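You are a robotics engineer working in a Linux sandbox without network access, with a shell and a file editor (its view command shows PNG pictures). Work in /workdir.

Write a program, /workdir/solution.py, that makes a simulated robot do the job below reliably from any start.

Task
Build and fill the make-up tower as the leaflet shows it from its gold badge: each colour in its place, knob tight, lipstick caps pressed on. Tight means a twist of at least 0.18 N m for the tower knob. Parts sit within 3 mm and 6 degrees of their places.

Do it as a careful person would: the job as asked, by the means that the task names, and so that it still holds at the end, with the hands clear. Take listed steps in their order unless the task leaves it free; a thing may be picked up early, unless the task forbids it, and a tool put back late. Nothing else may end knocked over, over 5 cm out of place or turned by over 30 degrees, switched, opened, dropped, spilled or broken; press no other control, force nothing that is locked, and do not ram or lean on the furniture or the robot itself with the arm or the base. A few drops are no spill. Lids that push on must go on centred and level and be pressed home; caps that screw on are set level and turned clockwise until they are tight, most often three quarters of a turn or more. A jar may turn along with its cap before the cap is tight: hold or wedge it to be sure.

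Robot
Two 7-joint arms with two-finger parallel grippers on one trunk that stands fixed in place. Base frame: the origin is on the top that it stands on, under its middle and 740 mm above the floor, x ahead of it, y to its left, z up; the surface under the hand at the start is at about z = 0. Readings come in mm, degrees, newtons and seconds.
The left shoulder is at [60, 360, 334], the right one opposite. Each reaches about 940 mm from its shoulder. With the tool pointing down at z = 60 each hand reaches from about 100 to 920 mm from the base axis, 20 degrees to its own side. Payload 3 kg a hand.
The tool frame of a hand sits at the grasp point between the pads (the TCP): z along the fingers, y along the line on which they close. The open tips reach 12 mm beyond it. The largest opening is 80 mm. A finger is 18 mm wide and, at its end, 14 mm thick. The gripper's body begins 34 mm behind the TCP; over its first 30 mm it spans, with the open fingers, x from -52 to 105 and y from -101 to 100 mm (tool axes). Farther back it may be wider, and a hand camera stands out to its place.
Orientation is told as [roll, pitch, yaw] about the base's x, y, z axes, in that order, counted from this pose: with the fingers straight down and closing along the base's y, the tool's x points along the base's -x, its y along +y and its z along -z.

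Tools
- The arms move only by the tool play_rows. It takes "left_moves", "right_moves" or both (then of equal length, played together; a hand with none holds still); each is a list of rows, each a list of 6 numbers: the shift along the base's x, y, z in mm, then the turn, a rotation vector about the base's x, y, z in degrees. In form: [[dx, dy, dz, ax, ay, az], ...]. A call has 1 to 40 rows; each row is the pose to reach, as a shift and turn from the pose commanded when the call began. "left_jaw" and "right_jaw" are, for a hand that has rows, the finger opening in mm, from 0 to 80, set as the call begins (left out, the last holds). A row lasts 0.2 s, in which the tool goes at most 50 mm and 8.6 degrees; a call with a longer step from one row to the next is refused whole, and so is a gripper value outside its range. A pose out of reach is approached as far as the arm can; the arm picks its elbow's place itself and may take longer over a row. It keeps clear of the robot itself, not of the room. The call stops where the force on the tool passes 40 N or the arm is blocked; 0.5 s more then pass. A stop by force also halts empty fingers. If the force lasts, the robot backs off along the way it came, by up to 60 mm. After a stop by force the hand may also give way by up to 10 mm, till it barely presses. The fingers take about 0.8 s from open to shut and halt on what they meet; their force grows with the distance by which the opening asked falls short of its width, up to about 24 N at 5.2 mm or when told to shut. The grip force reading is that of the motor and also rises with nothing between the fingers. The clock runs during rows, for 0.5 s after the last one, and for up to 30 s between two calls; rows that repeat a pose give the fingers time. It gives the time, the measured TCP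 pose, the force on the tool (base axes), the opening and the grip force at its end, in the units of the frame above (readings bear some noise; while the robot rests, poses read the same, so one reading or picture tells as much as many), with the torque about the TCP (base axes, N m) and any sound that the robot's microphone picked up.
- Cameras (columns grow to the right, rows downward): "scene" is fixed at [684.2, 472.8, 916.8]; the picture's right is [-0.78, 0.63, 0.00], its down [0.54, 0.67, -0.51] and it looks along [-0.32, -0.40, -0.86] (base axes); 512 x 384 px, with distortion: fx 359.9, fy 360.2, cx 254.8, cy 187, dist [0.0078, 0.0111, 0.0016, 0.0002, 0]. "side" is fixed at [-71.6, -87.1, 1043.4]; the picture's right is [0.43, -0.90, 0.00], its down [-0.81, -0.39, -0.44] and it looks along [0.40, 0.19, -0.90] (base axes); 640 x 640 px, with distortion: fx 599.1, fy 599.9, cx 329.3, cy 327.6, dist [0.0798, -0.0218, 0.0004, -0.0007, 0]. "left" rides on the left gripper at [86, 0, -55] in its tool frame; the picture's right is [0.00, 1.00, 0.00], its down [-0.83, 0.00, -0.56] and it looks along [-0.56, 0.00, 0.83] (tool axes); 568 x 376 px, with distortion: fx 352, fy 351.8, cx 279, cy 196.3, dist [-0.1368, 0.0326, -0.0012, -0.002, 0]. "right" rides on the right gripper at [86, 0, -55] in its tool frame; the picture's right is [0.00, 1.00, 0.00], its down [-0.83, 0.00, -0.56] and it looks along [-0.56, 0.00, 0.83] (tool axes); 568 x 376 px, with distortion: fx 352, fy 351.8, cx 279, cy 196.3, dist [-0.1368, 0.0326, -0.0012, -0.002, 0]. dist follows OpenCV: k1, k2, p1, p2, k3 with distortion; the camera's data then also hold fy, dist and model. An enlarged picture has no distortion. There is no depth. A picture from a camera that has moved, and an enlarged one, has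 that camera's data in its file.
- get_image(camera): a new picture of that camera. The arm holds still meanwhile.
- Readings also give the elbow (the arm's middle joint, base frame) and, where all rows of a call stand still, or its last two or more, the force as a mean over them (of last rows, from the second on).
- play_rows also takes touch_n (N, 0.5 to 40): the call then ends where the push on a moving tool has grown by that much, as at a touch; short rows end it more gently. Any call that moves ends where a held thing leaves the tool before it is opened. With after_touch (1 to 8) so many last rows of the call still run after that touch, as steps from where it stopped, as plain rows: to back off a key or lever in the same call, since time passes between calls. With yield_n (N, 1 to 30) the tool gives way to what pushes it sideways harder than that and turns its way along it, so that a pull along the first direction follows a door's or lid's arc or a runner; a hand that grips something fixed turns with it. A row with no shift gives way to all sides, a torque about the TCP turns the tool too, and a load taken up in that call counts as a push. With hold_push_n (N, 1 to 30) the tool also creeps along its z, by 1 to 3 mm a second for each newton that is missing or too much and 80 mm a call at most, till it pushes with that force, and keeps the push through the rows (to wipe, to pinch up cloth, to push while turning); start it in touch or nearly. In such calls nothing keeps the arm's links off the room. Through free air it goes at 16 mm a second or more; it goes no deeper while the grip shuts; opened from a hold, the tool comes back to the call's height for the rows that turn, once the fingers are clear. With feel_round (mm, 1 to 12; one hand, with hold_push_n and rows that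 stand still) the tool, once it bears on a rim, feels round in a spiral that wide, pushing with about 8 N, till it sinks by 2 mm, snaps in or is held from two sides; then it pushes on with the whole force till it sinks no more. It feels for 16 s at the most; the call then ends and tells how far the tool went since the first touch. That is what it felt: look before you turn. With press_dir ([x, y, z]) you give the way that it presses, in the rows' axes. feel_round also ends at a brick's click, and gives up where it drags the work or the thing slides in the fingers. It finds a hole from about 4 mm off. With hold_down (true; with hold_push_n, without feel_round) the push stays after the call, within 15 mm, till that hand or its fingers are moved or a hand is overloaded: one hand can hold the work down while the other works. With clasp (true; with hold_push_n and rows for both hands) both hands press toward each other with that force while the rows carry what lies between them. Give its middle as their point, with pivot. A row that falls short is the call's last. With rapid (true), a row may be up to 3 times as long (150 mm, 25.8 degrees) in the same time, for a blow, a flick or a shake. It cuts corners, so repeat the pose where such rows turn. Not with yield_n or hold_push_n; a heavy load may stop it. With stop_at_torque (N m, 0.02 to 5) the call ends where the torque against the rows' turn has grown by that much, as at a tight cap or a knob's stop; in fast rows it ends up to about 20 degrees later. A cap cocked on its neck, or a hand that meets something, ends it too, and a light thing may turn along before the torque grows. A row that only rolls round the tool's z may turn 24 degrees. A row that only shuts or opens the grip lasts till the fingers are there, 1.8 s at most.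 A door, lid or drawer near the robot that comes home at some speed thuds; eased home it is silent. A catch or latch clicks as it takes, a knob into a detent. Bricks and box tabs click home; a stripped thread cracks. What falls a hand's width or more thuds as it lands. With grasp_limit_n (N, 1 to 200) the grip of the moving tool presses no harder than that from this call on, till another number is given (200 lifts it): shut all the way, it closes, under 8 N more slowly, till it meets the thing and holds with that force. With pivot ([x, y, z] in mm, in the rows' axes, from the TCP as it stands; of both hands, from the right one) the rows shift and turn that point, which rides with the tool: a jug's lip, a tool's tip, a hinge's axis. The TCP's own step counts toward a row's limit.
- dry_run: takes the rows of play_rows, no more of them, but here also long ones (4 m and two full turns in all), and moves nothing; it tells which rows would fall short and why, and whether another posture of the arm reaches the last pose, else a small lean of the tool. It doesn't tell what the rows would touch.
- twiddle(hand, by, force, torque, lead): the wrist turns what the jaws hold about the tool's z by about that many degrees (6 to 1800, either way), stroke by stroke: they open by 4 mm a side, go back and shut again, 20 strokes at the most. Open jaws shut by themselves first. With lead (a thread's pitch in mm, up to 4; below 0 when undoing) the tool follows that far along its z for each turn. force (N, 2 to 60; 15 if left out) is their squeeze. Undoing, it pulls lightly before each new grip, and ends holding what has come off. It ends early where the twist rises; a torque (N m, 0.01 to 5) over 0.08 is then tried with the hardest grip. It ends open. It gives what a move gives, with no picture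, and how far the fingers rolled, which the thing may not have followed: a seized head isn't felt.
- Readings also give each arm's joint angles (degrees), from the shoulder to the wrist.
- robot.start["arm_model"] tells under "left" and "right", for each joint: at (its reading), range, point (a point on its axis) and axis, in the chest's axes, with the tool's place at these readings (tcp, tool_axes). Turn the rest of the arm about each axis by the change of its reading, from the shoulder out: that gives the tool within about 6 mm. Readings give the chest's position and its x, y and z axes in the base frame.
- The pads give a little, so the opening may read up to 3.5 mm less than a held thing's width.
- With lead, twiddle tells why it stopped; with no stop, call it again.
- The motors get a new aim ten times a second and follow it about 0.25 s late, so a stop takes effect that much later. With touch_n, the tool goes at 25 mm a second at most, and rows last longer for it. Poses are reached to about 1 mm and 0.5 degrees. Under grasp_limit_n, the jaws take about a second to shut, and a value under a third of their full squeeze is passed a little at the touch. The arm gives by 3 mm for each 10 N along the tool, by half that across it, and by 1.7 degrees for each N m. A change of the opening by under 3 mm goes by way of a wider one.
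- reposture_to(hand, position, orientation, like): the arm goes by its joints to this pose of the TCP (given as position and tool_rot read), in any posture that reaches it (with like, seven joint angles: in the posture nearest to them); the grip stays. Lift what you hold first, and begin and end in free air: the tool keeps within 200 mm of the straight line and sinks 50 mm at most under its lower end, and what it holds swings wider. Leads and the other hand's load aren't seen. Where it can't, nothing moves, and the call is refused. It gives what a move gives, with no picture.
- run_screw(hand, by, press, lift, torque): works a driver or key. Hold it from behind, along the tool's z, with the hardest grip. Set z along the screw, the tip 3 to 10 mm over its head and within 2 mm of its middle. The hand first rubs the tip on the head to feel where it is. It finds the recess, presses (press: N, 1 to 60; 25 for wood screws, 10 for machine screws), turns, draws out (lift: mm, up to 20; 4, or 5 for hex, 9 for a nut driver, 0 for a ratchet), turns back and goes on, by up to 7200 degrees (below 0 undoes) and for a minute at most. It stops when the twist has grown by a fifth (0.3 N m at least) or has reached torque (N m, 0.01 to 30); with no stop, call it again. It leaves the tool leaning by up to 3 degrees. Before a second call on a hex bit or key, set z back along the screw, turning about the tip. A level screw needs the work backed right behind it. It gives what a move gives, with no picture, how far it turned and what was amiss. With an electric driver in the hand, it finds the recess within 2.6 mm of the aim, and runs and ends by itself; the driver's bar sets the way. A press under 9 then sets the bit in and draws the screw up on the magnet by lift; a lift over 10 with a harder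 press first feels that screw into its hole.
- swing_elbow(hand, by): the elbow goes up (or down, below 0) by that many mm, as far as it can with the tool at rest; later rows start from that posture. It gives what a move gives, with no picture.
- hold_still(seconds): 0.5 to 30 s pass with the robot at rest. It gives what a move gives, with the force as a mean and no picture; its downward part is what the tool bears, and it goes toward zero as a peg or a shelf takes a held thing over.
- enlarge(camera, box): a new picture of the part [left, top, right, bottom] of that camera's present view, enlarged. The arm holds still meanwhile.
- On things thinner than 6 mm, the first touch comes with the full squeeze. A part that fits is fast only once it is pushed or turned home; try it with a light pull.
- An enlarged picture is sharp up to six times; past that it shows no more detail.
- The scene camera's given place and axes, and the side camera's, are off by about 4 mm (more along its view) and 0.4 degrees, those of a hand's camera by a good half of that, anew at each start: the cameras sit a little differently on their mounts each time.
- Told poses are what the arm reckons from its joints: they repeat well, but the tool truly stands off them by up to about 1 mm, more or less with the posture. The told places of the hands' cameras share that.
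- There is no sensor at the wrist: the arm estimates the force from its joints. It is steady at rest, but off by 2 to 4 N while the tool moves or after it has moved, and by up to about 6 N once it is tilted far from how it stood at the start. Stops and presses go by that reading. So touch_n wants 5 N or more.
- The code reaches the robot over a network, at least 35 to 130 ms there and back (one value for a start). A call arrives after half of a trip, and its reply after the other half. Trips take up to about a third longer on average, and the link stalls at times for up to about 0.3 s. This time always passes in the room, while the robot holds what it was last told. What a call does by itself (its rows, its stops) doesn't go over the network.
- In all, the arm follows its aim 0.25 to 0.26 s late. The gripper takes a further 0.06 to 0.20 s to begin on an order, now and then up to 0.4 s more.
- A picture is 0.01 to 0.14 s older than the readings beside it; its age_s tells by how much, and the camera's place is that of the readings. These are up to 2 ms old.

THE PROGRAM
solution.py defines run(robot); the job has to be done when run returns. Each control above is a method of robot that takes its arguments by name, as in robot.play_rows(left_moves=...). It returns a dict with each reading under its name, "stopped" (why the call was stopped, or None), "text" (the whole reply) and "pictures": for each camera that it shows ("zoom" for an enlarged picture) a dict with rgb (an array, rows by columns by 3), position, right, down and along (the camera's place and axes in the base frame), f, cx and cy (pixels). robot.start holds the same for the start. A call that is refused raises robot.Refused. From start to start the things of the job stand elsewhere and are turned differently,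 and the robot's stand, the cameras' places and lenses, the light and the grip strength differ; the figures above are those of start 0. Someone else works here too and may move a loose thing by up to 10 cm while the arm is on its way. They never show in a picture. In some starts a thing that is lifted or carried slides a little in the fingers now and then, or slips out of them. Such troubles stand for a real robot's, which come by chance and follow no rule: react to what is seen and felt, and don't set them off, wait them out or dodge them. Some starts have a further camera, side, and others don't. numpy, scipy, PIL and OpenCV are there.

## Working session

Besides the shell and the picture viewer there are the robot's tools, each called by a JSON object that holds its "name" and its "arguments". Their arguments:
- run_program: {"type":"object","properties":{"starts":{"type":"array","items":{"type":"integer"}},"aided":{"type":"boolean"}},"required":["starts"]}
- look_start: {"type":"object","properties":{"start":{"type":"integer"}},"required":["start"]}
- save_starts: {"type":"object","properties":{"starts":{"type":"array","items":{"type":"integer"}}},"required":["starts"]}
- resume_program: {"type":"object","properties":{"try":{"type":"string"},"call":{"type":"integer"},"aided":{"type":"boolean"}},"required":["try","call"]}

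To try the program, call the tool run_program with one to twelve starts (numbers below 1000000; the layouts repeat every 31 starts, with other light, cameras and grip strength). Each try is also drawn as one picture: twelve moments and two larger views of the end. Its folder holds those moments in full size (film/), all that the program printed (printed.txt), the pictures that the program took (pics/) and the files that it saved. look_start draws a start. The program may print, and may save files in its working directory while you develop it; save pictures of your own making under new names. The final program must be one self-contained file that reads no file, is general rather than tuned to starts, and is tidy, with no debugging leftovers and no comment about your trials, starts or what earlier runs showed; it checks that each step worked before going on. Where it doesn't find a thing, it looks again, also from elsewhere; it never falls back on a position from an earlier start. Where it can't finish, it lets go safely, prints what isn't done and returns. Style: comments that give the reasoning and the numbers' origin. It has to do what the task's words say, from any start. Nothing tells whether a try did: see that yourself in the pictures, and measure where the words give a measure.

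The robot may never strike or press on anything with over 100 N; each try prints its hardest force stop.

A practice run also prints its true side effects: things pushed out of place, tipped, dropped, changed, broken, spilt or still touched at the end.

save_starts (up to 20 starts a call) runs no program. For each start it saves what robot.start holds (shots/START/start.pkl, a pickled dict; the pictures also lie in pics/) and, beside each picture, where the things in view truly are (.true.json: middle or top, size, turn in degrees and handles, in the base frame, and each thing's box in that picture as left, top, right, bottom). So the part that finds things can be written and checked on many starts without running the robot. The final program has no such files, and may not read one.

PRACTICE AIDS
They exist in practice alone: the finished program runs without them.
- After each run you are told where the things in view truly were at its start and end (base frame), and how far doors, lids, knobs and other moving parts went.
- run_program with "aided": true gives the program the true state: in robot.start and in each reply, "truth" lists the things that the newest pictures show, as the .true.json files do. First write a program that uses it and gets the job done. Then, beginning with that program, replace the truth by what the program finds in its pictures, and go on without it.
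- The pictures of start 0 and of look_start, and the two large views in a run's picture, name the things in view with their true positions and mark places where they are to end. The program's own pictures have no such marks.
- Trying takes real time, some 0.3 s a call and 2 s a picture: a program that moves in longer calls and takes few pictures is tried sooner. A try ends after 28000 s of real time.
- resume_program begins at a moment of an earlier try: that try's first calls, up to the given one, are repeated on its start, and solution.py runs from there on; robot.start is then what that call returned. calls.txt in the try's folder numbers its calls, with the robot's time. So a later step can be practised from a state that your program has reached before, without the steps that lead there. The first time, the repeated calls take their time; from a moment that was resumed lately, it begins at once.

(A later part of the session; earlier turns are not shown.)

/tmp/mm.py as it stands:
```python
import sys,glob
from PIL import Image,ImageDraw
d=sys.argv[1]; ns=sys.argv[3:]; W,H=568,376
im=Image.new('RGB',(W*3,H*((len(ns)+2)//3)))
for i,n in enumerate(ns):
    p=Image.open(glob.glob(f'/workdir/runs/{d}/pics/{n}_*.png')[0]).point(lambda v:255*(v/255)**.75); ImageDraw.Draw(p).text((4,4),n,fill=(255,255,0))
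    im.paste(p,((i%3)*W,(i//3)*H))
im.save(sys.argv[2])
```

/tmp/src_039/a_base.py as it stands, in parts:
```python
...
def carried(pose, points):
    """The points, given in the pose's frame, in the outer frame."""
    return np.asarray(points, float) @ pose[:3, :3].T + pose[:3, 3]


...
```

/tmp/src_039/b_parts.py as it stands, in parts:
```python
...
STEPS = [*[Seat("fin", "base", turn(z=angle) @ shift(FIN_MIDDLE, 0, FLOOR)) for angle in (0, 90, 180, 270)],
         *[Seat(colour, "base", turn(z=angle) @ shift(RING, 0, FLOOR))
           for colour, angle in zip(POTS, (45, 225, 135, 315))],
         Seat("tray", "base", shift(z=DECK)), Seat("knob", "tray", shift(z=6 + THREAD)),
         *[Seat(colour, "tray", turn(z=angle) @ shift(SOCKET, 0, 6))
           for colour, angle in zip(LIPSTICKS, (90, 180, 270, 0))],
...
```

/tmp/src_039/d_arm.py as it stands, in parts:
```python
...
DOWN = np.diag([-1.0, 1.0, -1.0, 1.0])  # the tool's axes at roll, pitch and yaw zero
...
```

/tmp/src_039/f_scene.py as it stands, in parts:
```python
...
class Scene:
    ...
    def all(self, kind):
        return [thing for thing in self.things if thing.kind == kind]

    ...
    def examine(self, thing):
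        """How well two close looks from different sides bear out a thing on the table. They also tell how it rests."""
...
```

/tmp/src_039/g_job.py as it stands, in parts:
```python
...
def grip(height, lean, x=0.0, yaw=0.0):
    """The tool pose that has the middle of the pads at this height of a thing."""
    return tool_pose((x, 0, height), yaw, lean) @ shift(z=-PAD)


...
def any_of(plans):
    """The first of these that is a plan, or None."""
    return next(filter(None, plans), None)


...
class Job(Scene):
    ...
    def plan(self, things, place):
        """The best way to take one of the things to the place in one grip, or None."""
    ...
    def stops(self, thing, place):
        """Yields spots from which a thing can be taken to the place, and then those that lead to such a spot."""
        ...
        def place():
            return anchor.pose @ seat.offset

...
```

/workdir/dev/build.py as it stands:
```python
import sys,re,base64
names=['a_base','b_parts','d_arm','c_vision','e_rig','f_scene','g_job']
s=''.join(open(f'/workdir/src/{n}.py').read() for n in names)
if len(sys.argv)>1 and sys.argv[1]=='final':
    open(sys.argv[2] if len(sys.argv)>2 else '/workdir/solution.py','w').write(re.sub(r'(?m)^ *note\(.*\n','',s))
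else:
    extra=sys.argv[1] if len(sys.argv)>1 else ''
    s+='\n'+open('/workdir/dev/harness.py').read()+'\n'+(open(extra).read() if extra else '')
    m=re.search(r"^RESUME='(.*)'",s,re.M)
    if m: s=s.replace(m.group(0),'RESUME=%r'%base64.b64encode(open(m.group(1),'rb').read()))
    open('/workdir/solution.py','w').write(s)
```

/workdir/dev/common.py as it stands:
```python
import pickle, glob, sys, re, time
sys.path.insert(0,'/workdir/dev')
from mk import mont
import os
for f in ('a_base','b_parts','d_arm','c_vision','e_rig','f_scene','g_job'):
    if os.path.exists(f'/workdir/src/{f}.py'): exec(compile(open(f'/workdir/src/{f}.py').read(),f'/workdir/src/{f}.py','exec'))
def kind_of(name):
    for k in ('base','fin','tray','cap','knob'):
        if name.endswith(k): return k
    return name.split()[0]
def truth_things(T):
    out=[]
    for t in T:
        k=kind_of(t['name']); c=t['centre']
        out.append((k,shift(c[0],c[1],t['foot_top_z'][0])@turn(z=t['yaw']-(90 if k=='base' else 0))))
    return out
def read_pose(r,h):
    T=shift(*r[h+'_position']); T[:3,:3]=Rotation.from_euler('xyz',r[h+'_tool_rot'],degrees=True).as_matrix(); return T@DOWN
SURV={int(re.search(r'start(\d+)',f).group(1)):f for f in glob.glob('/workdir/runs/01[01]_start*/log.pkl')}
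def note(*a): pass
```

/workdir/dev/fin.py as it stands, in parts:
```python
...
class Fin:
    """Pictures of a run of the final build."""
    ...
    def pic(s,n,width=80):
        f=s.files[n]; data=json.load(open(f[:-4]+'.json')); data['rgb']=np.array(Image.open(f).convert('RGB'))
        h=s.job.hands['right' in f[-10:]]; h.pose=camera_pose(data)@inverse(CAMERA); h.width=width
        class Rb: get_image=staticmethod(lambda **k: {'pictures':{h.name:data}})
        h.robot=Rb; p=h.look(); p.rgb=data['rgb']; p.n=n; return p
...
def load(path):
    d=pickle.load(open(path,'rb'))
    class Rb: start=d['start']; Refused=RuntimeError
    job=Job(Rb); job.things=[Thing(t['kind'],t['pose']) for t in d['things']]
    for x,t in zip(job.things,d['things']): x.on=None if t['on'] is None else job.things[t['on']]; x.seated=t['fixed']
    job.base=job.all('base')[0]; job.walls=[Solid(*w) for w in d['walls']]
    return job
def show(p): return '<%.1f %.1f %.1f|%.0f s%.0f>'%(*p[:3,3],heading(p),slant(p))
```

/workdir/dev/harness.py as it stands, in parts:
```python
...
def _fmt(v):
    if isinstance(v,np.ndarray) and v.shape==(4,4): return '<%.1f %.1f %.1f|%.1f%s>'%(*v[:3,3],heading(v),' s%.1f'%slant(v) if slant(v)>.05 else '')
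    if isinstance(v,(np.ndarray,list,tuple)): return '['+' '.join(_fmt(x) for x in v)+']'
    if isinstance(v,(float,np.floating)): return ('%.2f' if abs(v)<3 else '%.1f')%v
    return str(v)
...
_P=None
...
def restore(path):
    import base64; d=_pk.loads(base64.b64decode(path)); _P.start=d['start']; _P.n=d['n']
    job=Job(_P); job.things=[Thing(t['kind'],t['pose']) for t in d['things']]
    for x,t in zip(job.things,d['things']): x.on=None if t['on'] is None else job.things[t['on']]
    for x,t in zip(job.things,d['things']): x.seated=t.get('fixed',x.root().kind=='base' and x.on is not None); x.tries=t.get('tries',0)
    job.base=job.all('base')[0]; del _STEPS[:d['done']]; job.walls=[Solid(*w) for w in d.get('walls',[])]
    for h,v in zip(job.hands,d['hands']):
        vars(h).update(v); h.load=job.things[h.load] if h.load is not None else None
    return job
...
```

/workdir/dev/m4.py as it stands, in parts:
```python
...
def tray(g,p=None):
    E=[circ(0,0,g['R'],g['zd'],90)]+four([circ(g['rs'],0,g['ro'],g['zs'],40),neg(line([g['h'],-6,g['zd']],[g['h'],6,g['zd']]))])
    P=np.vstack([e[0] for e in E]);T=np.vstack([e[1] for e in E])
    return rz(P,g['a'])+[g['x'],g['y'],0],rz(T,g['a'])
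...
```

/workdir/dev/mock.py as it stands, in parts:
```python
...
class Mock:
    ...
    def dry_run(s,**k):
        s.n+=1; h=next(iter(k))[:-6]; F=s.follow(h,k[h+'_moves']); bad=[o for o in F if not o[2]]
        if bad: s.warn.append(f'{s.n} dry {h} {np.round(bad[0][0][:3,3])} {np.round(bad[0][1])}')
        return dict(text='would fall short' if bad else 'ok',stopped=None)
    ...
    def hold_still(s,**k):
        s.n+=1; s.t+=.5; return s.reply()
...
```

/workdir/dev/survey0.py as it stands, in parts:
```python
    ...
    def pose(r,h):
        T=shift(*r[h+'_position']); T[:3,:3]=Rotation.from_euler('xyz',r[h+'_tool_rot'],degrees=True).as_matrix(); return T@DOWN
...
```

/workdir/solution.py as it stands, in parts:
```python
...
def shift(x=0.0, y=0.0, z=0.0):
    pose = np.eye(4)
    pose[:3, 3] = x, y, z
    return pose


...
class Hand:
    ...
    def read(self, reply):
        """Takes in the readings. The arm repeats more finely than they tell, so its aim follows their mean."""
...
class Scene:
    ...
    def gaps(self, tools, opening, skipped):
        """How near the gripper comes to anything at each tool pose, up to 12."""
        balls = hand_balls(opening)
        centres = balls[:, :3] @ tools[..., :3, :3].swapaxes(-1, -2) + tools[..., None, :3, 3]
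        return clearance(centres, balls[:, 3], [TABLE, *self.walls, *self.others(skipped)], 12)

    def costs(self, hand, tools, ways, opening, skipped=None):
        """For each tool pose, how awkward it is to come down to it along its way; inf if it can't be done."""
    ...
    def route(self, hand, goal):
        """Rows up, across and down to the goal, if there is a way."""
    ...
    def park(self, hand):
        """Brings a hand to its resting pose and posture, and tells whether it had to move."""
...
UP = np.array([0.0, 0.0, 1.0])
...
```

```bash
cd /workdir && cat > dev/t81.py <<'E'
from fin import *
F=Fin('039_start204'); job=load('/tmp/s204.pkl')
knob,=job.all('knob'); tray,=job.all('tray'); place=tray.pose@STEPS[9].offset
print([(t.kind,show(t.pose)) for t in job.things])
p0=knob.pose.copy()
for ns in ((306,311),(318,322),(341,345),(374,379)):
    knob.pose=p0.copy()
    job.views_round=lambda *a: iter([F.pic(n) for n in ns])
    sc=job.examine(knob); print(ns,round(sc,2),show(knob.pose),carried(knob.pose,[0,0,18]).round(1))
    t=time.time(); p=any_of(job.plan([knob],spot) for spot in job.stops(knob,place))
    print('   ',p and (p.cost,p.start.hand.name,p.start.opening,p.start.way,show(knob.pose@p.start.place@p.start.grip@DOWN)),time.time()-t)
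    pickle.dump(knob.pose,open('/tmp/k%d.pkl'%ns[0],'wb'))
E
cd dev && timeout 500 python3 t81.py
```

```text
[('leaflet', '<580.0 -80.0 0.0|0 s0>'), ('base', '<383.0 -11.0 0.0|178 s0>'), ('tray', '<383.0 -11.0 70.0|178 s0>'), ('fin rack', '<361.1 230.1 0.0|87 s0>'), ('fin', '<335.0 -9.3 14.0|178 s0>'), ('fin', '<381.3 -59.0 14.0|-92 s0>'), ('fin', '<431.0 -12.7 14.0|-2 s0>'), ('fin', '<384.7 37.0 14.0|88 s0>'), ('wooden rack', '<257.5 -239.1 0.0|90 s0>'), ('yellow', '<421.9 25.3 14.0|43 s0>'), ('green', '<419.3 -49.9 14.0|-47 s0>'), ('blue', '<346.7 27.9 14.0|133 s0>'), ('red', '<453.7 -331.7 0.0|1 s0>'), ('orange', '<433.3 -235.2 0.0|0 s0>'), ('pink', '<195.8 -159.6 0.0|0 s0>'), ('purple', '<401.2 -188.4 0.0|0 s0>'), ('cap', '<186.0 -73.0 0.0|1 s0>'), ('cap', '<316.7 -302.7 0.0|1 s0>'), ('cap', '<389.2 -283.0 0.0|1 s0>'), ('cap', '<542.2 -47.7 0.0|0 s0>'), ('black', '<344.1 -47.3 14.0|-137 s0>'), ('knob', '<175.6 -317.5 12.8|-143 s90>')]
(306, 311) 0.69 <176.3 -318.0 12.8|-143 s90> [ 165.5 -303.5   12.8]
    (np.float64(13.064497525956565), 'right', 50, array([0.56716001, 0.4222908 , 0.70710678]), '<169.5 -300.6 17.7|37 s45>') 9.907093286514282
(318, 322) 0.75 <176.1 -317.6 12.8|-144 s90> [ 165.5 -303.1   12.8]
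    (np.float64(13.130560513973661), 'right', 50, array([0.56913578, 0.41962419, 0.70710678]), '<169.4 -300.2 17.7|36 s45>') 10.120330095291138
(341, 345) 0.74 <176.0 -317.5 12.8|-144 s90> [ 165.3 -302.9   12.8]
    (np.float64(13.152915342988024), 'right', 50, array([0.57079892, 0.41735907, 0.70710678]), '<169.3 -300.0 17.7|36 s45>') 11.025967359542847
(374, 379) 0.74 <176.2 -317.6 12.8|-144 s90> [ 165.5 -303.1   12.8]
    (np.float64(13.156557656033634), 'right', 50, array([0.56933914, 0.41934823, 0.70710678]), '<169.5 -300.1 17.7|36 s45>') 10.98792815208435
```

```bash
cd /workdir && python3 /tmp/mm.py 039_start204 /tmp/m204.png 283 285 306 311 318 322 && echo done
```

```text
done
```

View /tmp/m204.png

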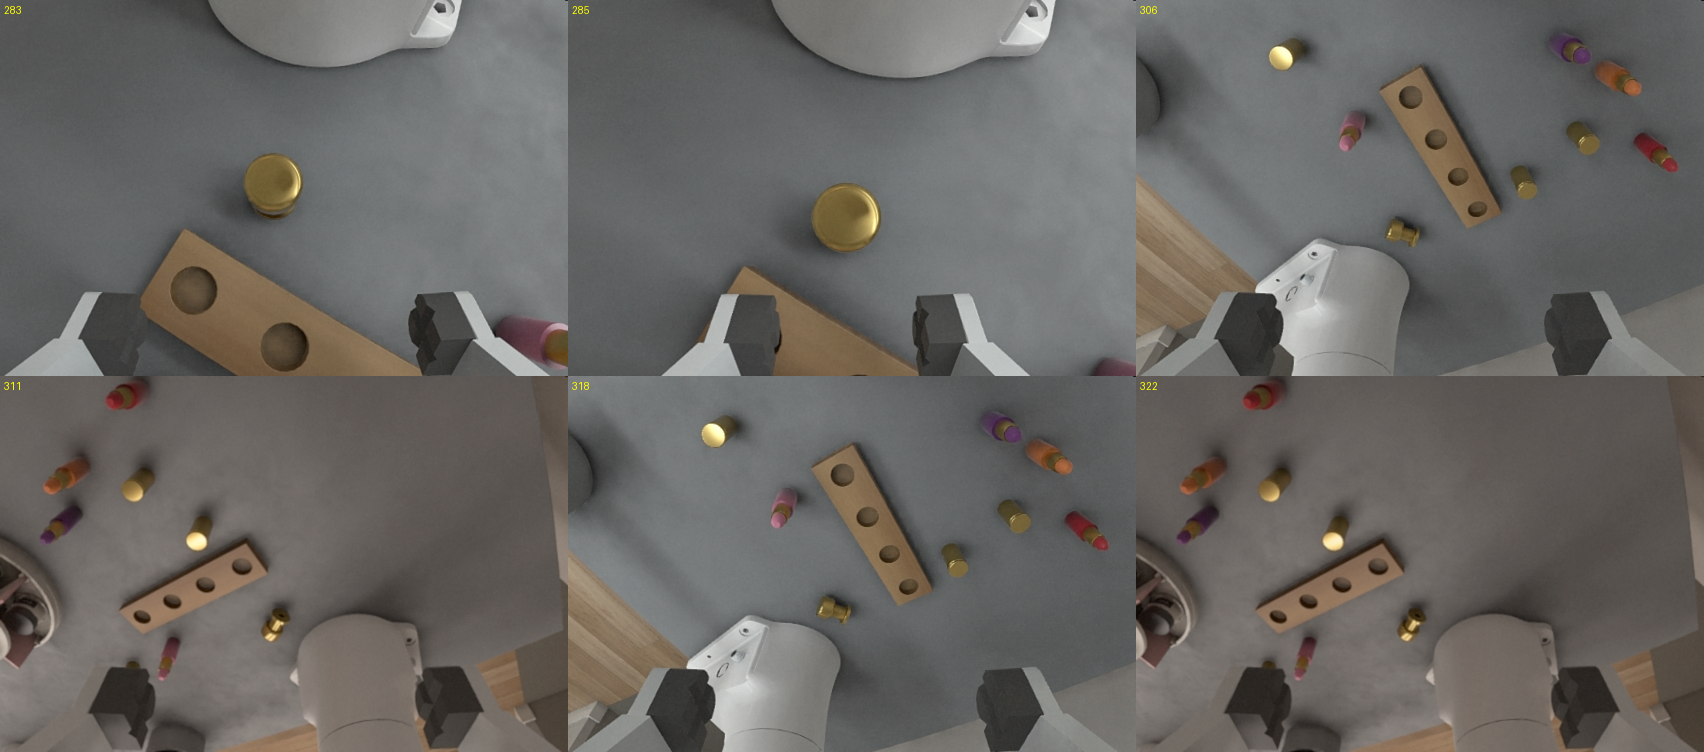

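```bash
cd /workdir && grep -n "" runs/039_start204/calls.txt | sed -n '270,345p' | cut -d: -f2 | tr '\n' ';' | fold -w 200; echo; cat runs/039_start204/pics/311_right.json; echo; head -5 runs/039_start204/calls.txt
```

```text
270 475.5 s get_image;271 480.1 s play_rows;272 480.3 s dry_run;273 485.6 s play_rows;274 485.7 s get_image;275 492.9 s dry_run;276 498.2 s play_rows;277 498.4 s dry_run;278 528.5 s dry_run;279 532.9 
s play_rows;280 533.0 s get_image;281 537.5 s play_rows;282 537.7 s dry_run;283 543.0 s play_rows;284 543.1 s get_image;285 548.8 s play_rows;286 548.9 s dry_run;287 553.8 s play_rows;288 553.9 s get_
image;289 558.8 s play_rows;290 559.0 s dry_run;291 564.2 s play_rows;292 564.4 s get_image;293 569.6 s play_rows;294 569.9 s dry_run;295 575.6 s play_rows;296 575.8 s get_image;297 582.2 s play_rows;
298 585.8 s reposture_to;299 585.9 s dry_run;300 590.5 s play_rows;301 590.6 s get_image;302 595.1 s play_rows;303 595.3 s dry_run;304 600.5 s play_rows;305 600.7 s get_image;306 608.4 s dry_run;307 6
13.7 s play_rows;308 613.9 s dry_run;309 644.0 s dry_run;310 648.5 s play_rows;311 648.6 s get_image;312 653.1 s play_rows;313 653.3 s dry_run;314 658.5 s play_rows;315 658.7 s get_image;316 664.3 s p
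lay_rows;317 664.5 s dry_run;318 669.4 s play_rows;319 669.5 s get_image;320 674.4 s play_rows;321 674.5 s dry_run;322 679.6 s play_rows;323 679.7 s get_image;324 685.0 s play_rows;325 685.3 s dry_run
;326 691.1 s play_rows;327 691.2 s get_image;328 697.9 s play_rows;329 701.5 s reposture_to;330 701.6 s dry_run;331 706.3 s play_rows;332 706.4 s get_image;333 711.0 s play_rows;334 711.2 s dry_run;33
5 716.4 s play_rows;336 716.5 s get_image;337 724.8 s dry_run;338 730.1 s play_rows;339 730.3 s dry_run;340 760.4 s dry_run;341 764.8 s play_rows;342 765.0 s get_image;343 769.4 s play_rows;344 769.6 
s dry_run;345 774.7 s play_rows;
{"position": [422.6, -460.3, 337.4], "right": [-0.499, -0.8666, -0.0021], "down": [-0.7184, 0.4123, 0.5603], "along": [-0.4847, 0.2812, -0.8282], "f": 352.0, "cx": 279.0, "cy": 196.3, "fy": 351.8, "dist": [-0.1368, 0.0326, -0.0012, -0.002, 0], "model": "radial", "age_s": 0.036}
1 2.9 s play_rows
2 3.1 s dry_run
3 5.1 s play_rows
4 5.2 s get_image
5 5.6 s dry_run
```

```bash
cd /workdir && cat > dev/x8.py <<'E'
RESUME='/tmp/s204.pkl'
def main(job):
    knob,=job.all('knob'); mid=carried(knob.pose,[0,0,18])
    r=_P.r.hold_still(seconds=0.5)
    for h in job.hands: h.read(r); print(h.name,_fmt(h.pose),h.joints)
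    for h in job.hands: job.park(h)
    seen=set()
    for h in job.hands:
        for lean in (0,15,30,45,60,-15,-30):
            for yaw in range(7,367,15):
                tool=shift(*mid[:2])@grip(16,lean,0,yaw)
                for sl in (0,1):
                    if sl and not lean: continue
                    way=-tool[:3,2] if sl else UP
                    st=np.array([shift(*way*d)@tool for d in (0,10,22,36,55,80)])
                    if job.gaps(st,40,knob).min()<.5: continue
                    c=job.costs(h,tool[None],way[None],40,knob)[0]
                    rows=job.route(h,st[-1])
                    if not rows: print(h.name,lean,yaw,sl,round(c,1),'no route'); continue
                    rr=h.rows([*rows,st[3],tool])[::-max(3,(len(rows)+2)//39+1)][::-1]
                    try: t=h.robot.dry_run(**{h.name+'_moves':rr.tolist()})['text']
                    except Exception as e: t='fall short EXC '+str(e)
                    print(h.name,lean,yaw,sl,round(c,1),len(rr),'OK' if 'fall short' not in t else t[:420].replace('\n',' '))
E
python3 - <<'E'
import pickle
d=pickle.load(open('/tmp/s204.pkl','rb')); print(d['hands'][0].keys())
E
sed -i 's/vars(h).update(v); h.load=job.things\[h.load\] if h.load is not None else None/vars(h).update(v); h.load=job.things[h.load] if h.load is not None else None/' dev/harness.py; python3 dev/build.py dev/x8.py && python3 -m py_compile solution.py && echo built
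```

```text
dict_keys(['mount', 'greys', 'offsets'])
built
```

{"name": "resume_program", "arguments": {"try": "039_start204", "call": 276}}

```text
start 204: the program ran to its end; ended at 514 s after 35 calls; force stops 0; side effects: none; picture: runs/040_start204/film.png
truly, at the start (base frame, mm): make-up tower base middle [383.0, -11.0, 45.0], turned -92.0 degrees; divider fin middle [313.0, 233.0, 32.0], turned -93.0 degrees; blue night cream pot middle [181.0, 53.0, 17.0], turned 52.0 degrees; red lipstick middle [456.0, -332.0, 32.0], turned -4.0 degrees; divider fin middle [347.0, 232.0, 32.0], turned -93.0 degrees; green clay mask pot middle [71.0, 103.0, 17.0], turned 35.0 degrees; pink lipstick middle [198.0, -160.0, 32.0], turned 120.0 degrees; divider fin middle [381.0, 230.0, 32.0], turned -93.0 degrees; yellow lip butter pot middle [457.0, 136.0, 17.0], turned 144.0 degrees; purple lipstick middle [403.0, -189.0, 32.0], turned 86.0 degrees; divider fin middle [415.0, 228.0, 32.0], turned -93.0 degrees; black eye gel pot middle [342.0, 318.0, 17.0], turned -159.0 degrees; orange lipstick middle [435.0, -235.0, 32.0], turned 42.0 degrees; lipstick tray middle [585.0, 245.0, 11.0], turned 34.0 degrees; gold lipstick cap middle [188.0, -74.0, 19.0], turned 75.0 degrees; gold lipstick cap middle [391.0, -284.0, 19.0], turned 134.0 degrees
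truly, at the end (base frame, mm): make-up tower base middle [383.0, -11.0, 45.0], turned -92.0 degrees; divider fin middle [382.0, -58.0, 42.0], turned -93.0 degrees; blue night cream pot middle [347.0, 28.0, 31.0], turned 125.0 degrees; red lipstick middle [456.0, -332.0, 32.0], turned -4.0 degrees; divider fin middle [385.0, 37.0, 42.0], turned -92.0 degrees; green clay mask pot middle [420.0, -50.0, 31.0], turned -14.0 degrees; pink lipstick middle [198.0, -160.0, 32.0], turned 120.0 degrees; divider fin middle [431.0, -12.0, 42.0], turned 179.0 degrees; yellow lip butter pot middle [423.0, 26.0, 31.0], turned 157.0 degrees; purple lipstick middle [403.0, -189.0, 32.0], turned 86.0 degrees; divider fin middle [336.0, -9.0, 42.0], turned 178.0 degrees; black eye gel pot middle [345.0, -47.0, 31.0], turned 60.0 degrees; orange lipstick middle [435.0, -235.0, 32.0], turned 42.0 degrees; lipstick tray middle [383.0, -11.0, 81.0], turned -2.0 degrees; gold lipstick cap middle [188.0, -74.0, 19.0], turned 75.0 degrees; gold lipstick cap middle [391.0, -284.0, 19.0], turned 134.0 degrees
ld meet the robot's body; short by 36.0 mm and 0.0 degrees; no clear posture reaches the last pose from here; it does with the tool turned by [-12.0, 9.0, 0.0] degrees about the base axes)
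right 45 67 0 9.0 6 right hand would fall short: row 5, 6 (row 5: the arm would meet the robot's body; short by 32.0 mm and 2.0 degrees; no clear posture reaches the last pose from here; it does with the tool turned by [-28.0, 12.0, 0.0] degrees about the base axes)
right 45 67 1 4.5 6 right hand would fall short: row 6 (row 6: the arm would meet the robot's body; short by 45.0 mm and 0.0 degrees; no clear posture reaches the last pose from here; it does with the tool turned by [-28.0, 12.0, 0.0] degrees about the base axes)
right 45 82 0 10.2 7 right hand would fall short: row 6, 7 (row 6: the arm would meet the robot's body; short by 33.0 mm and 3.0 degrees; no clear posture reaches the last pose from here)
right 45 82 1 4.9 7 right hand would fall short: row 7 (row 7: the arm would meet the robot's body; short by 77.0 mm and 0.0 degrees; no clear posture reaches the last pose from here)
right 45 322 0 inf 6 right hand would fall short: row 4, 5, 6 (row 4: the arm would meet the robot's body; short by 10.0 mm and 2.0 degrees; no clear posture reaches the last pose from here)
right 45 322 1 6.5 5 right hand would fall short: row 5 (row 5: the arm would meet the robot's body; short by 103.0 mm and 0.0 degrees; no clear posture reaches the last pose from here)
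right 45 337 0 inf 6 right hand would fall short: row 5, 6 (row 5: the arm would meet the robot's body; short by 73.0 mm and 5.0 degrees; no clear posture reaches the last pose from here)
right 45 337 1 10.4 5 right hand would fall short: row 5 (row 5: the arm would meet the robot's body; short by 67.0 mm and 0.0 degrees; no clear posture reaches the last pose from here)
right -15 157 0 inf no route
right -15 157 1 inf no route
right -15 172 0 inf no route
right -15 172 1 inf no route
right -15 187 0 inf no route
right -15 187 1 inf no route
right -15 202 0 inf no route
right -15 202 1 inf no route
right -15 217 0 inf no route
right -15 217 1 inf no route
right -15 232 0 inf no route
right -15 232 1 inf no route
right -15 247 0 inf no route
right -15 247 1 inf no route
right -30 247 0 inf no route
right -30 247 1 inf 13 right hand would fall short: row 12, 13 (row 12: the arm would meet the robot's body; short by 32.0 mm and 3.0 degrees; no clear posture reaches the last pose from here)
right -30 262 0 inf no route
```

```bash
cd /workdir && cp /tmp/final_039.py solution.py; grep -v "no route" runs/040_start204/printed.txt | sed 's/hand would fall short//; s/no clear posture reaches the last pose from here/NCP/' | cut -c1-190; grep -c "no route" runs/040_start204/printed.txt; grep "no route" runs/040_start204/printed.txt | awk '{printf "%s/%s/%s ",substr($1,1,1),$2,$3}' | fold -w 200
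```

```text
left <360.4 409.5 559.4|179.9 s179.9> [-20.1 -42.3   6.3 122.8   4.1  99.3 -14.9]
right <360.2 -410.3 559.9|-179.9 s179.9> [ -9.5 -41.9   0.  122.7   0.   99.2  -9.6]
left 30 67 1 inf 9 left : row 9 (row 9: the arm would meet the robot's body; short by 63.0 mm and 0.0 degrees; NCP)
left 30 352 1 inf 9 left : row 9 (row 9: the arm would meet the robot's body; short by 50.0 mm and 0.0 degrees; NCP)
left 45 22 1 inf 9 left : row 9 (row 9: the arm would meet the robot's body; short by 33.0 mm and 0.0 degrees; NCP; it does with the tool turned by [-11.0, 7.0, 8.0] degrees about the base a
left 45 37 0 inf 9 left : row 9 (row 9: the arm would meet the robot's body; short by 34.0 mm and 0.0 degrees; NCP; it does with the tool turned by [-12.0, 4.0, 8.0] degrees about the base a
left 45 37 1 inf 9 left : row 9 (row 9: the arm would meet the robot's body; short by 34.0 mm and 0.0 degrees; NCP; it does with the tool turned by [-12.0, 4.0, 8.0] degrees about the base a
left 45 52 0 inf 10 left : row 9, 10 (row 9: the arm would meet the robot's body; short by 21.0 mm and 1.0 degrees; NCP; it does with the tool turned by [-12.0, 9.0, 0.0] degrees about the b
left 45 52 1 inf 9 left : row 9 (row 9: the arm would meet the robot's body; short by 35.0 mm and 0.0 degrees; NCP; it does with the tool turned by [-12.0, 9.0, 0.0] degrees about the base a
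left 45 67 1 inf 9 left : row 9 (row 9: the arm would meet the robot's body; short by 46.0 mm and 0.0 degrees; NCP; it does with the tool turned by [-28.0, 12.0, 0.0] degrees about the base 
left 45 82 1 inf 10 left : row 10 (row 10: the arm would meet the robot's body; short by 77.0 mm and 0.0 degrees; NCP)
left -15 157 1 inf 13 left : row 12, 13 (row 12: the arm would meet the other arm; short by 47.0 mm and 0.0 degrees; NCP)
left -15 172 1 inf 11 left : row 10, 11 (row 10: the arm would meet the other arm; short by 10.0 mm and 1.0 degrees; NCP)
left -15 187 1 inf 10 left : row 10 (row 10: the arm would meet the robot's body; short by 80.0 mm and 0.0 degrees; NCP; it does with the tool turned by [-23.0, 18.0, 6.0] degrees about the 
left -15 202 1 inf 10 left : row 10 (row 10: the arm would meet the robot's body; short by 79.0 mm and 0.0 degrees; NCP; it does with the tool turned by [-27.0, 12.0, 6.0] degrees about the 
left -15 217 1 inf 10 left : row 10 (row 10: the arm would meet the robot's body; short by 79.0 mm and 0.0 degrees; NCP; it does with the tool turned by [-18.0, 24.0, 0.0] degrees about the 
left -30 247 1 inf 9 left : row 9 (row 9: the arm would meet the robot's body; short by 63.0 mm and 0.0 degrees; NCP)
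right 30 67 1 inf 6 right : row 6 (row 6: joint 2, 4 at its end (1 is at the shoulder); short by 108.0 mm and 0.0 degrees; NCP)
right 30 82 1 inf 7 right : row 6, 7 (row 6: joint 2, 4 at its end (1 is at the shoulder); short by 62.0 mm and 4.0 degrees; NCP)
right 30 337 1 inf 6 right : row 5, 6 (row 5: the arm would meet the robot's body; short by 62.0 mm and 3.0 degrees; NCP)
right 30 352 1 inf 6 right : row 5, 6 (row 5: the arm would meet the robot's body; short by 23.0 mm and 1.0 degrees; NCP; it does with the tool turned by [4.0, 30.0, 0.0] degrees about the b
right 45 22 0 inf 6 right : row 6 (row 6: the arm would meet the robot's body; short by 34.0 mm and 0.0 degrees; NCP; it does with the tool turned by [-11.0, 7.0, 7.0] degrees about the base
right 45 22 1 11.2 6 right : row 6 (row 6: the arm would meet the robot's body; short by 33.0 mm and 0.0 degrees; NCP; it does with the tool turned by [-11.0, 7.0, 7.0] degrees about the bas
right 45 37 0 inf 6 right : row 6 (row 6: the arm would meet the robot's body; short by 35.0 mm and 0.0 degrees; NCP; it does with the tool turned by [-12.0, 4.0, 7.0] degrees about the base
right 45 37 1 4.3 6 right : row 6 (row 6: the arm would meet the robot's body; short by 34.0 mm and 0.0 degrees; NCP; it does with the tool turned by [-12.0, 4.0, 7.0] degrees about the base
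right 45 52 0 8.8 6 right : row 5, 6 (row 5: the arm would meet the robot's body; short by 21.0 mm and 1.0 degrees; NCP; it does with the tool turned by [-12.0, 9.0, 0.0] degrees about the b
right 45 52 1 4.4 6 right : row 6 (row 6: the arm would meet the robot's body; short by 36.0 mm and 0.0 degrees; NCP; it does with the tool turned by [-12.0, 9.0, 0.0] degrees about the base
right 45 67 0 9.0 6 right : row 5, 6 (row 5: the arm would meet the robot's body; short by 32.0 mm and 2.0 degrees; NCP; it does with the tool turned by [-28.0, 12.0, 0.0] degrees about the 
right 45 67 1 4.5 6 right : row 6 (row 6: the arm would meet the robot's body; short by 45.0 mm and 0.0 degrees; NCP; it does with the tool turned by [-28.0, 12.0, 0.0] degrees about the bas
right 45 82 0 10.2 7 right : row 6, 7 (row 6: the arm would meet the robot's body; short by 33.0 mm and 3.0 degrees; NCP)
right 45 82 1 4.9 7 right : row 7 (row 7: the arm would meet the robot's body; short by 77.0 mm and 0.0 degrees; NCP)
right 45 322 0 inf 6 right : row 4, 5, 6 (row 4: the arm would meet the robot's body; short by 10.0 mm and 2.0 degrees; NCP)
right 45 322 1 6.5 5 right : row 5 (row 5: the arm would meet the robot's body; short by 103.0 mm and 0.0 degrees; NCP)
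right 45 337 0 inf 6 right : row 5, 6 (row 5: the arm would meet the robot's body; short by 73.0 mm and 5.0 degrees; NCP)
right 45 337 1 10.4 5 right : row 5 (row 5: the arm would meet the robot's body; short by 67.0 mm and 0.0 degrees; NCP)
right -30 247 1 inf 13 right : row 12, 13 (row 12: the arm would meet the robot's body; short by 32.0 mm and 3.0 degrees; NCP)
58
l/0/172 l/0/187 l/0/202 l/0/217 l/0/232 l/15/337 l/15/337 l/30/67 l/30/82 l/30/82 l/30/337 l/30/337 l/30/352 l/45/22 l/45/67 l/45/82 l/45/322 l/45/322 l/45/337 l/45/337 l/-15/157 l/-15/172 l/-15/187 l
/-15/202 l/-15/217 l/-15/232 l/-15/232 l/-15/247 l/-15/247 l/-30/247 l/-30/262 r/0/172 r/0/187 r/0/202 r/0/217 r/0/232 r/15/337 r/15/337 r/30/67 r/30/82 r/30/337 r/30/352 r/-15/157 r/-15/157 r/-15/172
 r/-15/172 r/-15/187 r/-15/187 r/-15/202 r/-15/202 r/-15/217 r/-15/217 r/-15/232 r/-15/232 r/-15/247 r/-15/247 r/-30/247 r/-30/262 
```

```bash
cd /workdir && python3 - <<'E'
import glob,json,os,numpy as np
d='runs/039_start201'
fs=sorted([f for f in glob.glob(d+'/pics/*.json') if not os.path.basename(f).startswith('000')],key=lambda f:int(os.path.basename(f).split('_')[0]))
calls=[l.split() for l in open(d+'/calls.txt')]
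k=0; last=0; line=''
for c in calls[:345]:
    if c[3]=='get_image':
        f=fs[k]; k+=1
        j=json.load(open(f)); p=np.array(j['position']); a=np.array(j['along']); t=p-a*p[2]/a[2]
        if int(c[0])>95: print(line,'|',c[0],os.path.basename(f)[:-5],p.round(0),'->',t[:2].round(0))
        line=''
    else: line+=' %s%.1f'%(c[3][0],float(c[1])-last)
    last=float(c[1])
E
cat runs/039_start201/printed.txt
```

```text
 d6.4 d0.2 p2.9 r1.6 d0.1 d1.6 d0.1 d1.5 d0.1 p4.1 | 99 119_left [308. 526. 121.] -> [317. 275.]
 p4.1 | 101 121_left [275. 510.  97.] -> [283. 311.]
 p2.9 p1.0 p1.6 d0.2 p5.7 p1.9 | 108 129_left [299.  -0. 167.] -> [299. 344.]
 p1.5 | 110 131_left [300.  -2. 138.] -> [299. 284.]
 p5.6 p2.6 d0.2 p1.6 | 115 137_left [299.   1. 166.] -> [300. 348.]
 p1.5 | 117 139_left [299.  -2. 138.] -> [299. 285.]
 p5.6 p2.6 d0.8 p5.5 p2.3 | 123 146_left [311. 486. 114.] -> [320. 251.]
 p1.0 | 125 148_left [308. 487.  86.] -> [317. 310.]
 p1.8 p1.7 d0.1 p2.4 | 130 154_left [306. 486. 114.] -> [317. 252.]
 p1.0 | 132 156_left [307. 488.  87.] -> [315. 308.]
 p2.1 p1.6 d0.2 p2.4 | 137 161_left [310. 487. 115.] -> [321. 252.]
 p1.0 | 139 163_left [309. 486.  87.] -> [317. 308.]
 p2.2 p1.6 p5.7 r2.5 d0.1 p8.1 p1.0 p1.8 p1.4 p1.0 p1.8 p1.3 p6.4 d0.1 d0.2 p4.0 | 156 183_right [ 354. -226.  178.] -> [ 475. -225.]
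 p3.3 d0.2 p6.2 | 160 187_left [ 588. -152.  320.] -> [ 402. -260.]
 d0.2 p4.2 | 163 191_left [ 261. -152.  320.] -> [ 447. -261.]
 p4.6 r1.7 d0.1 p4.3 | 168 196_right [ 520. -414.  319.] -> [ 410. -223.]
 p7.0 d0.2 p5.8 p1.8 | 173 202_left [ 629. -204.  226.] -> [ 476. -203.]
 d0.2 p5.8 p1.4 | 177 206_left [ 250. -204.  225.] -> [ 403. -204.]
 d1.8 d0.2 p4.8 r2.4 d0.1 d1.0 d0.2 d1.0 d0.1 d10.0 p3.2 | 189 220_left [280. 382. 203.] -> [241. 380.]
 p1.1 | 191 222_left [263. 381. 184.] -> [228. 380.]
 p2.9 p1.5 p1.6 d0.8 p2.4 | 197 228_left [292. 382. 208.] -> [253. 381.]
 p1.0 | 199 230_left [304. 383. 180.] -> [270. 382.]
 p3.6 p1.0 p1.8 p1.5 d1.3 d0.1 p4.4 | 207 239_left [288. 377. 207.] -> [288. 392.]
 p1.5 | 209 241_left [324. 366. 183.] -> [323. 379.]
 p2.9 p1.0 p1.6 d0.2 p5.7 p1.8 | 216 249_left [299. 149. 252.] -> [299. 131.]
 p1.5 | 218 251_left [300. 144. 224.] -> [300. 128.]
 p7.0 p1.0 p1.8 p1.1 | 223 256_left [300. 147. 228.] -> [300. 131.]
 p5.1 r1.7 d0.1 d0.3 d6.8 p4.3 | 230 264_left [258. 381. 202.] -> [220. 380.]
 p1.1 | 232 266_left [239. 376. 183.] -> [205. 375.]
 p2.9 p1.5 p1.6 d0.9 p2.6 | 238 272_left [304. 383. 208.] -> [265. 382.]
 p1.0 | 240 275_left [314. 384. 180.] -> [280. 382.]
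 p3.5 p1.1 p1.8 p1.4 p3.6 d0.2 d0.1 p5.9 | 249 284_right [304. 278. 132.] -> [290. 554.]
 p1.5 | 251 286_right [337. 280. 104.] -> [331. 496.]
 p2.9 p1.0 p1.6 d0.2 p4.3 | 257 293_right [452. 149. 166.] -> [110. 148.]
 p1.3 | 259 295_right [452. 152. 138.] -> [169. 151.]
 p7.0 p1.0 p1.9 p1.0 | 264 300_right [450. 152. 142.] -> [158. 151.]
 d4.3 p5.2 p4.3 | 268 305_right [ 441. -288.  171.] -> [ 440. -255.]
 p0.9 | 270 307_right [ 440. -268.  151.] -> [ 439. -240.]
 p2.9 p1.7 p1.7 d1.5 p6.0 p1.8 p1.0 p3.0 p1.4 p1.0 p1.9 p1.6 d0.3 d0.2 p4.5 | 286 324_right [ 354. -225.  178.] -> [ 475. -225.]
 p1.6 | 288 326_right [ 353. -262.  150.] -> [ 455. -261.]
 p2.9 p1.0 p1.7 d0.1 p5.5 p4.7 r2.0 d0.1 p5.0 | 298 337_right [209.  30. 320.] -> [318. 220.]
 d0.1 p3.7 | 301 340_right [468. 100. 319.] -> [281. 208.]
 p5.2 d0.2 p5.2 | 305 344_left [398. 359. 320.] -> [289. 172.]
 p5.5 d0.2 p4.2 | 309 349_right [204. -13. 260.] -> [294. 140.]
 d0.2 p3.6 | 312 352_right [464.  56. 260.] -> [311. 145.]
 d0.2 p3.4 | 315 355_right [395. 315. 259.] -> [307. 162.]
 d30.1 p5.1 p1.4 | 319 360_right [205. -14. 320.] -> [314. 176.]
 d0.2 p3.4 | 322 363_right [464.  56. 320.] -> [276. 166.]
 d0.1 p2.9 | 325 366_right [463. 245. 320.] -> [275. 137.]
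 d30.1 p5.2 | 328 370_right [205. -13. 320.] -> [314. 177.]
 d0.1 p3.5 | 331 373_right [464.  57. 320.] -> [277. 165.]
 d0.2 p2.6 | 334 376_right [464. 246. 319.] -> [275. 138.]
 d30.1 p5.3 | 337 380_right [205. -13. 320.] -> [314. 177.]
 d0.2 p3.4 | 340 383_right [464.  56. 320.] -> [276. 168.]
 d0.2 p2.8 | 343 386_right [464. 245. 319.] -> [277. 139.]
Stopped: the fin can't be gripped. Not done: fin, black pot, yellow pot, green pot, blue pot, tray, knob, purple lipstick, pink lipstick, orange lipstick, red lipstick, cap, cap, cap, cap
```

```bash
cd /workdir && cmp solution.py runs/039_start211/solution.py && echo "identical to the tested program"; python3 -m py_compile solution.py && echo compiles; grep -n "^import\|^from" solution.py; grep -nic "note(\|pickle\|truth\|open(" solution.py; grep -ni "trial\|debug\|todo\|earlier run\|practice" solution.py; awk 'length>120' solution.py | wc -l; for n in $(seq 200 211); do echo "$n: $(head -c 70 runs/039_start$n/printed.txt | head -1)"; done
```

```text
identical to the tested program
compiles
9:import itertools
10:from collections import namedtuple
11:from contextlib import suppress
12:from copy import copy
14:import cv2
15:import numpy as np
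16:from scipy.spatial.transform import Rotation
0
651:        trials = [state(change + 0.05 * np.eye(12)[k]) for k in free]
660:            moves = [picture.pixels(carried(p, outline.points), picture.camera @ m) - pixels for p, m in trials]
699:        trials = np.tile(pose, (len(shifts), 1, 1))
700:        trials[:, :3, 3] += carried(turn(z=heading(pose)), shifts)
703:            scores = sum(o.agreement(trials, 0.7 * step) for o in seen) / sum(o.weights.sum() + 5 for o in seen)
705:                best, best_score = trials[scores.argmax()], scores.max()
825:            trials = [shift(*spot) @ pose for pose in poses]
826:            pictures = nearest(self.pictures, trials[0], 3)
827:            pose = settle(pictures, shape, trials[::2], 28 + radius / 4, others, 2.2 + radius / 60)
0
200: The tower is built and filled.
201: Stopped: the fin can't be gripped. Not done: fin, black pot, yellow po
202: The tower is built and filled.
203: The tower is built and filled.
204: Stopped: the knob can't be gripped. Not done: knob, purple lipstick, p
205: The tower is built and filled.
206: The tower is built and filled.
207: The tower is built and filled.
208: The tower is built and filled.
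209: The tower is built and filled.
210: The tower is built and filled.
211: The tower is built and filled.
```

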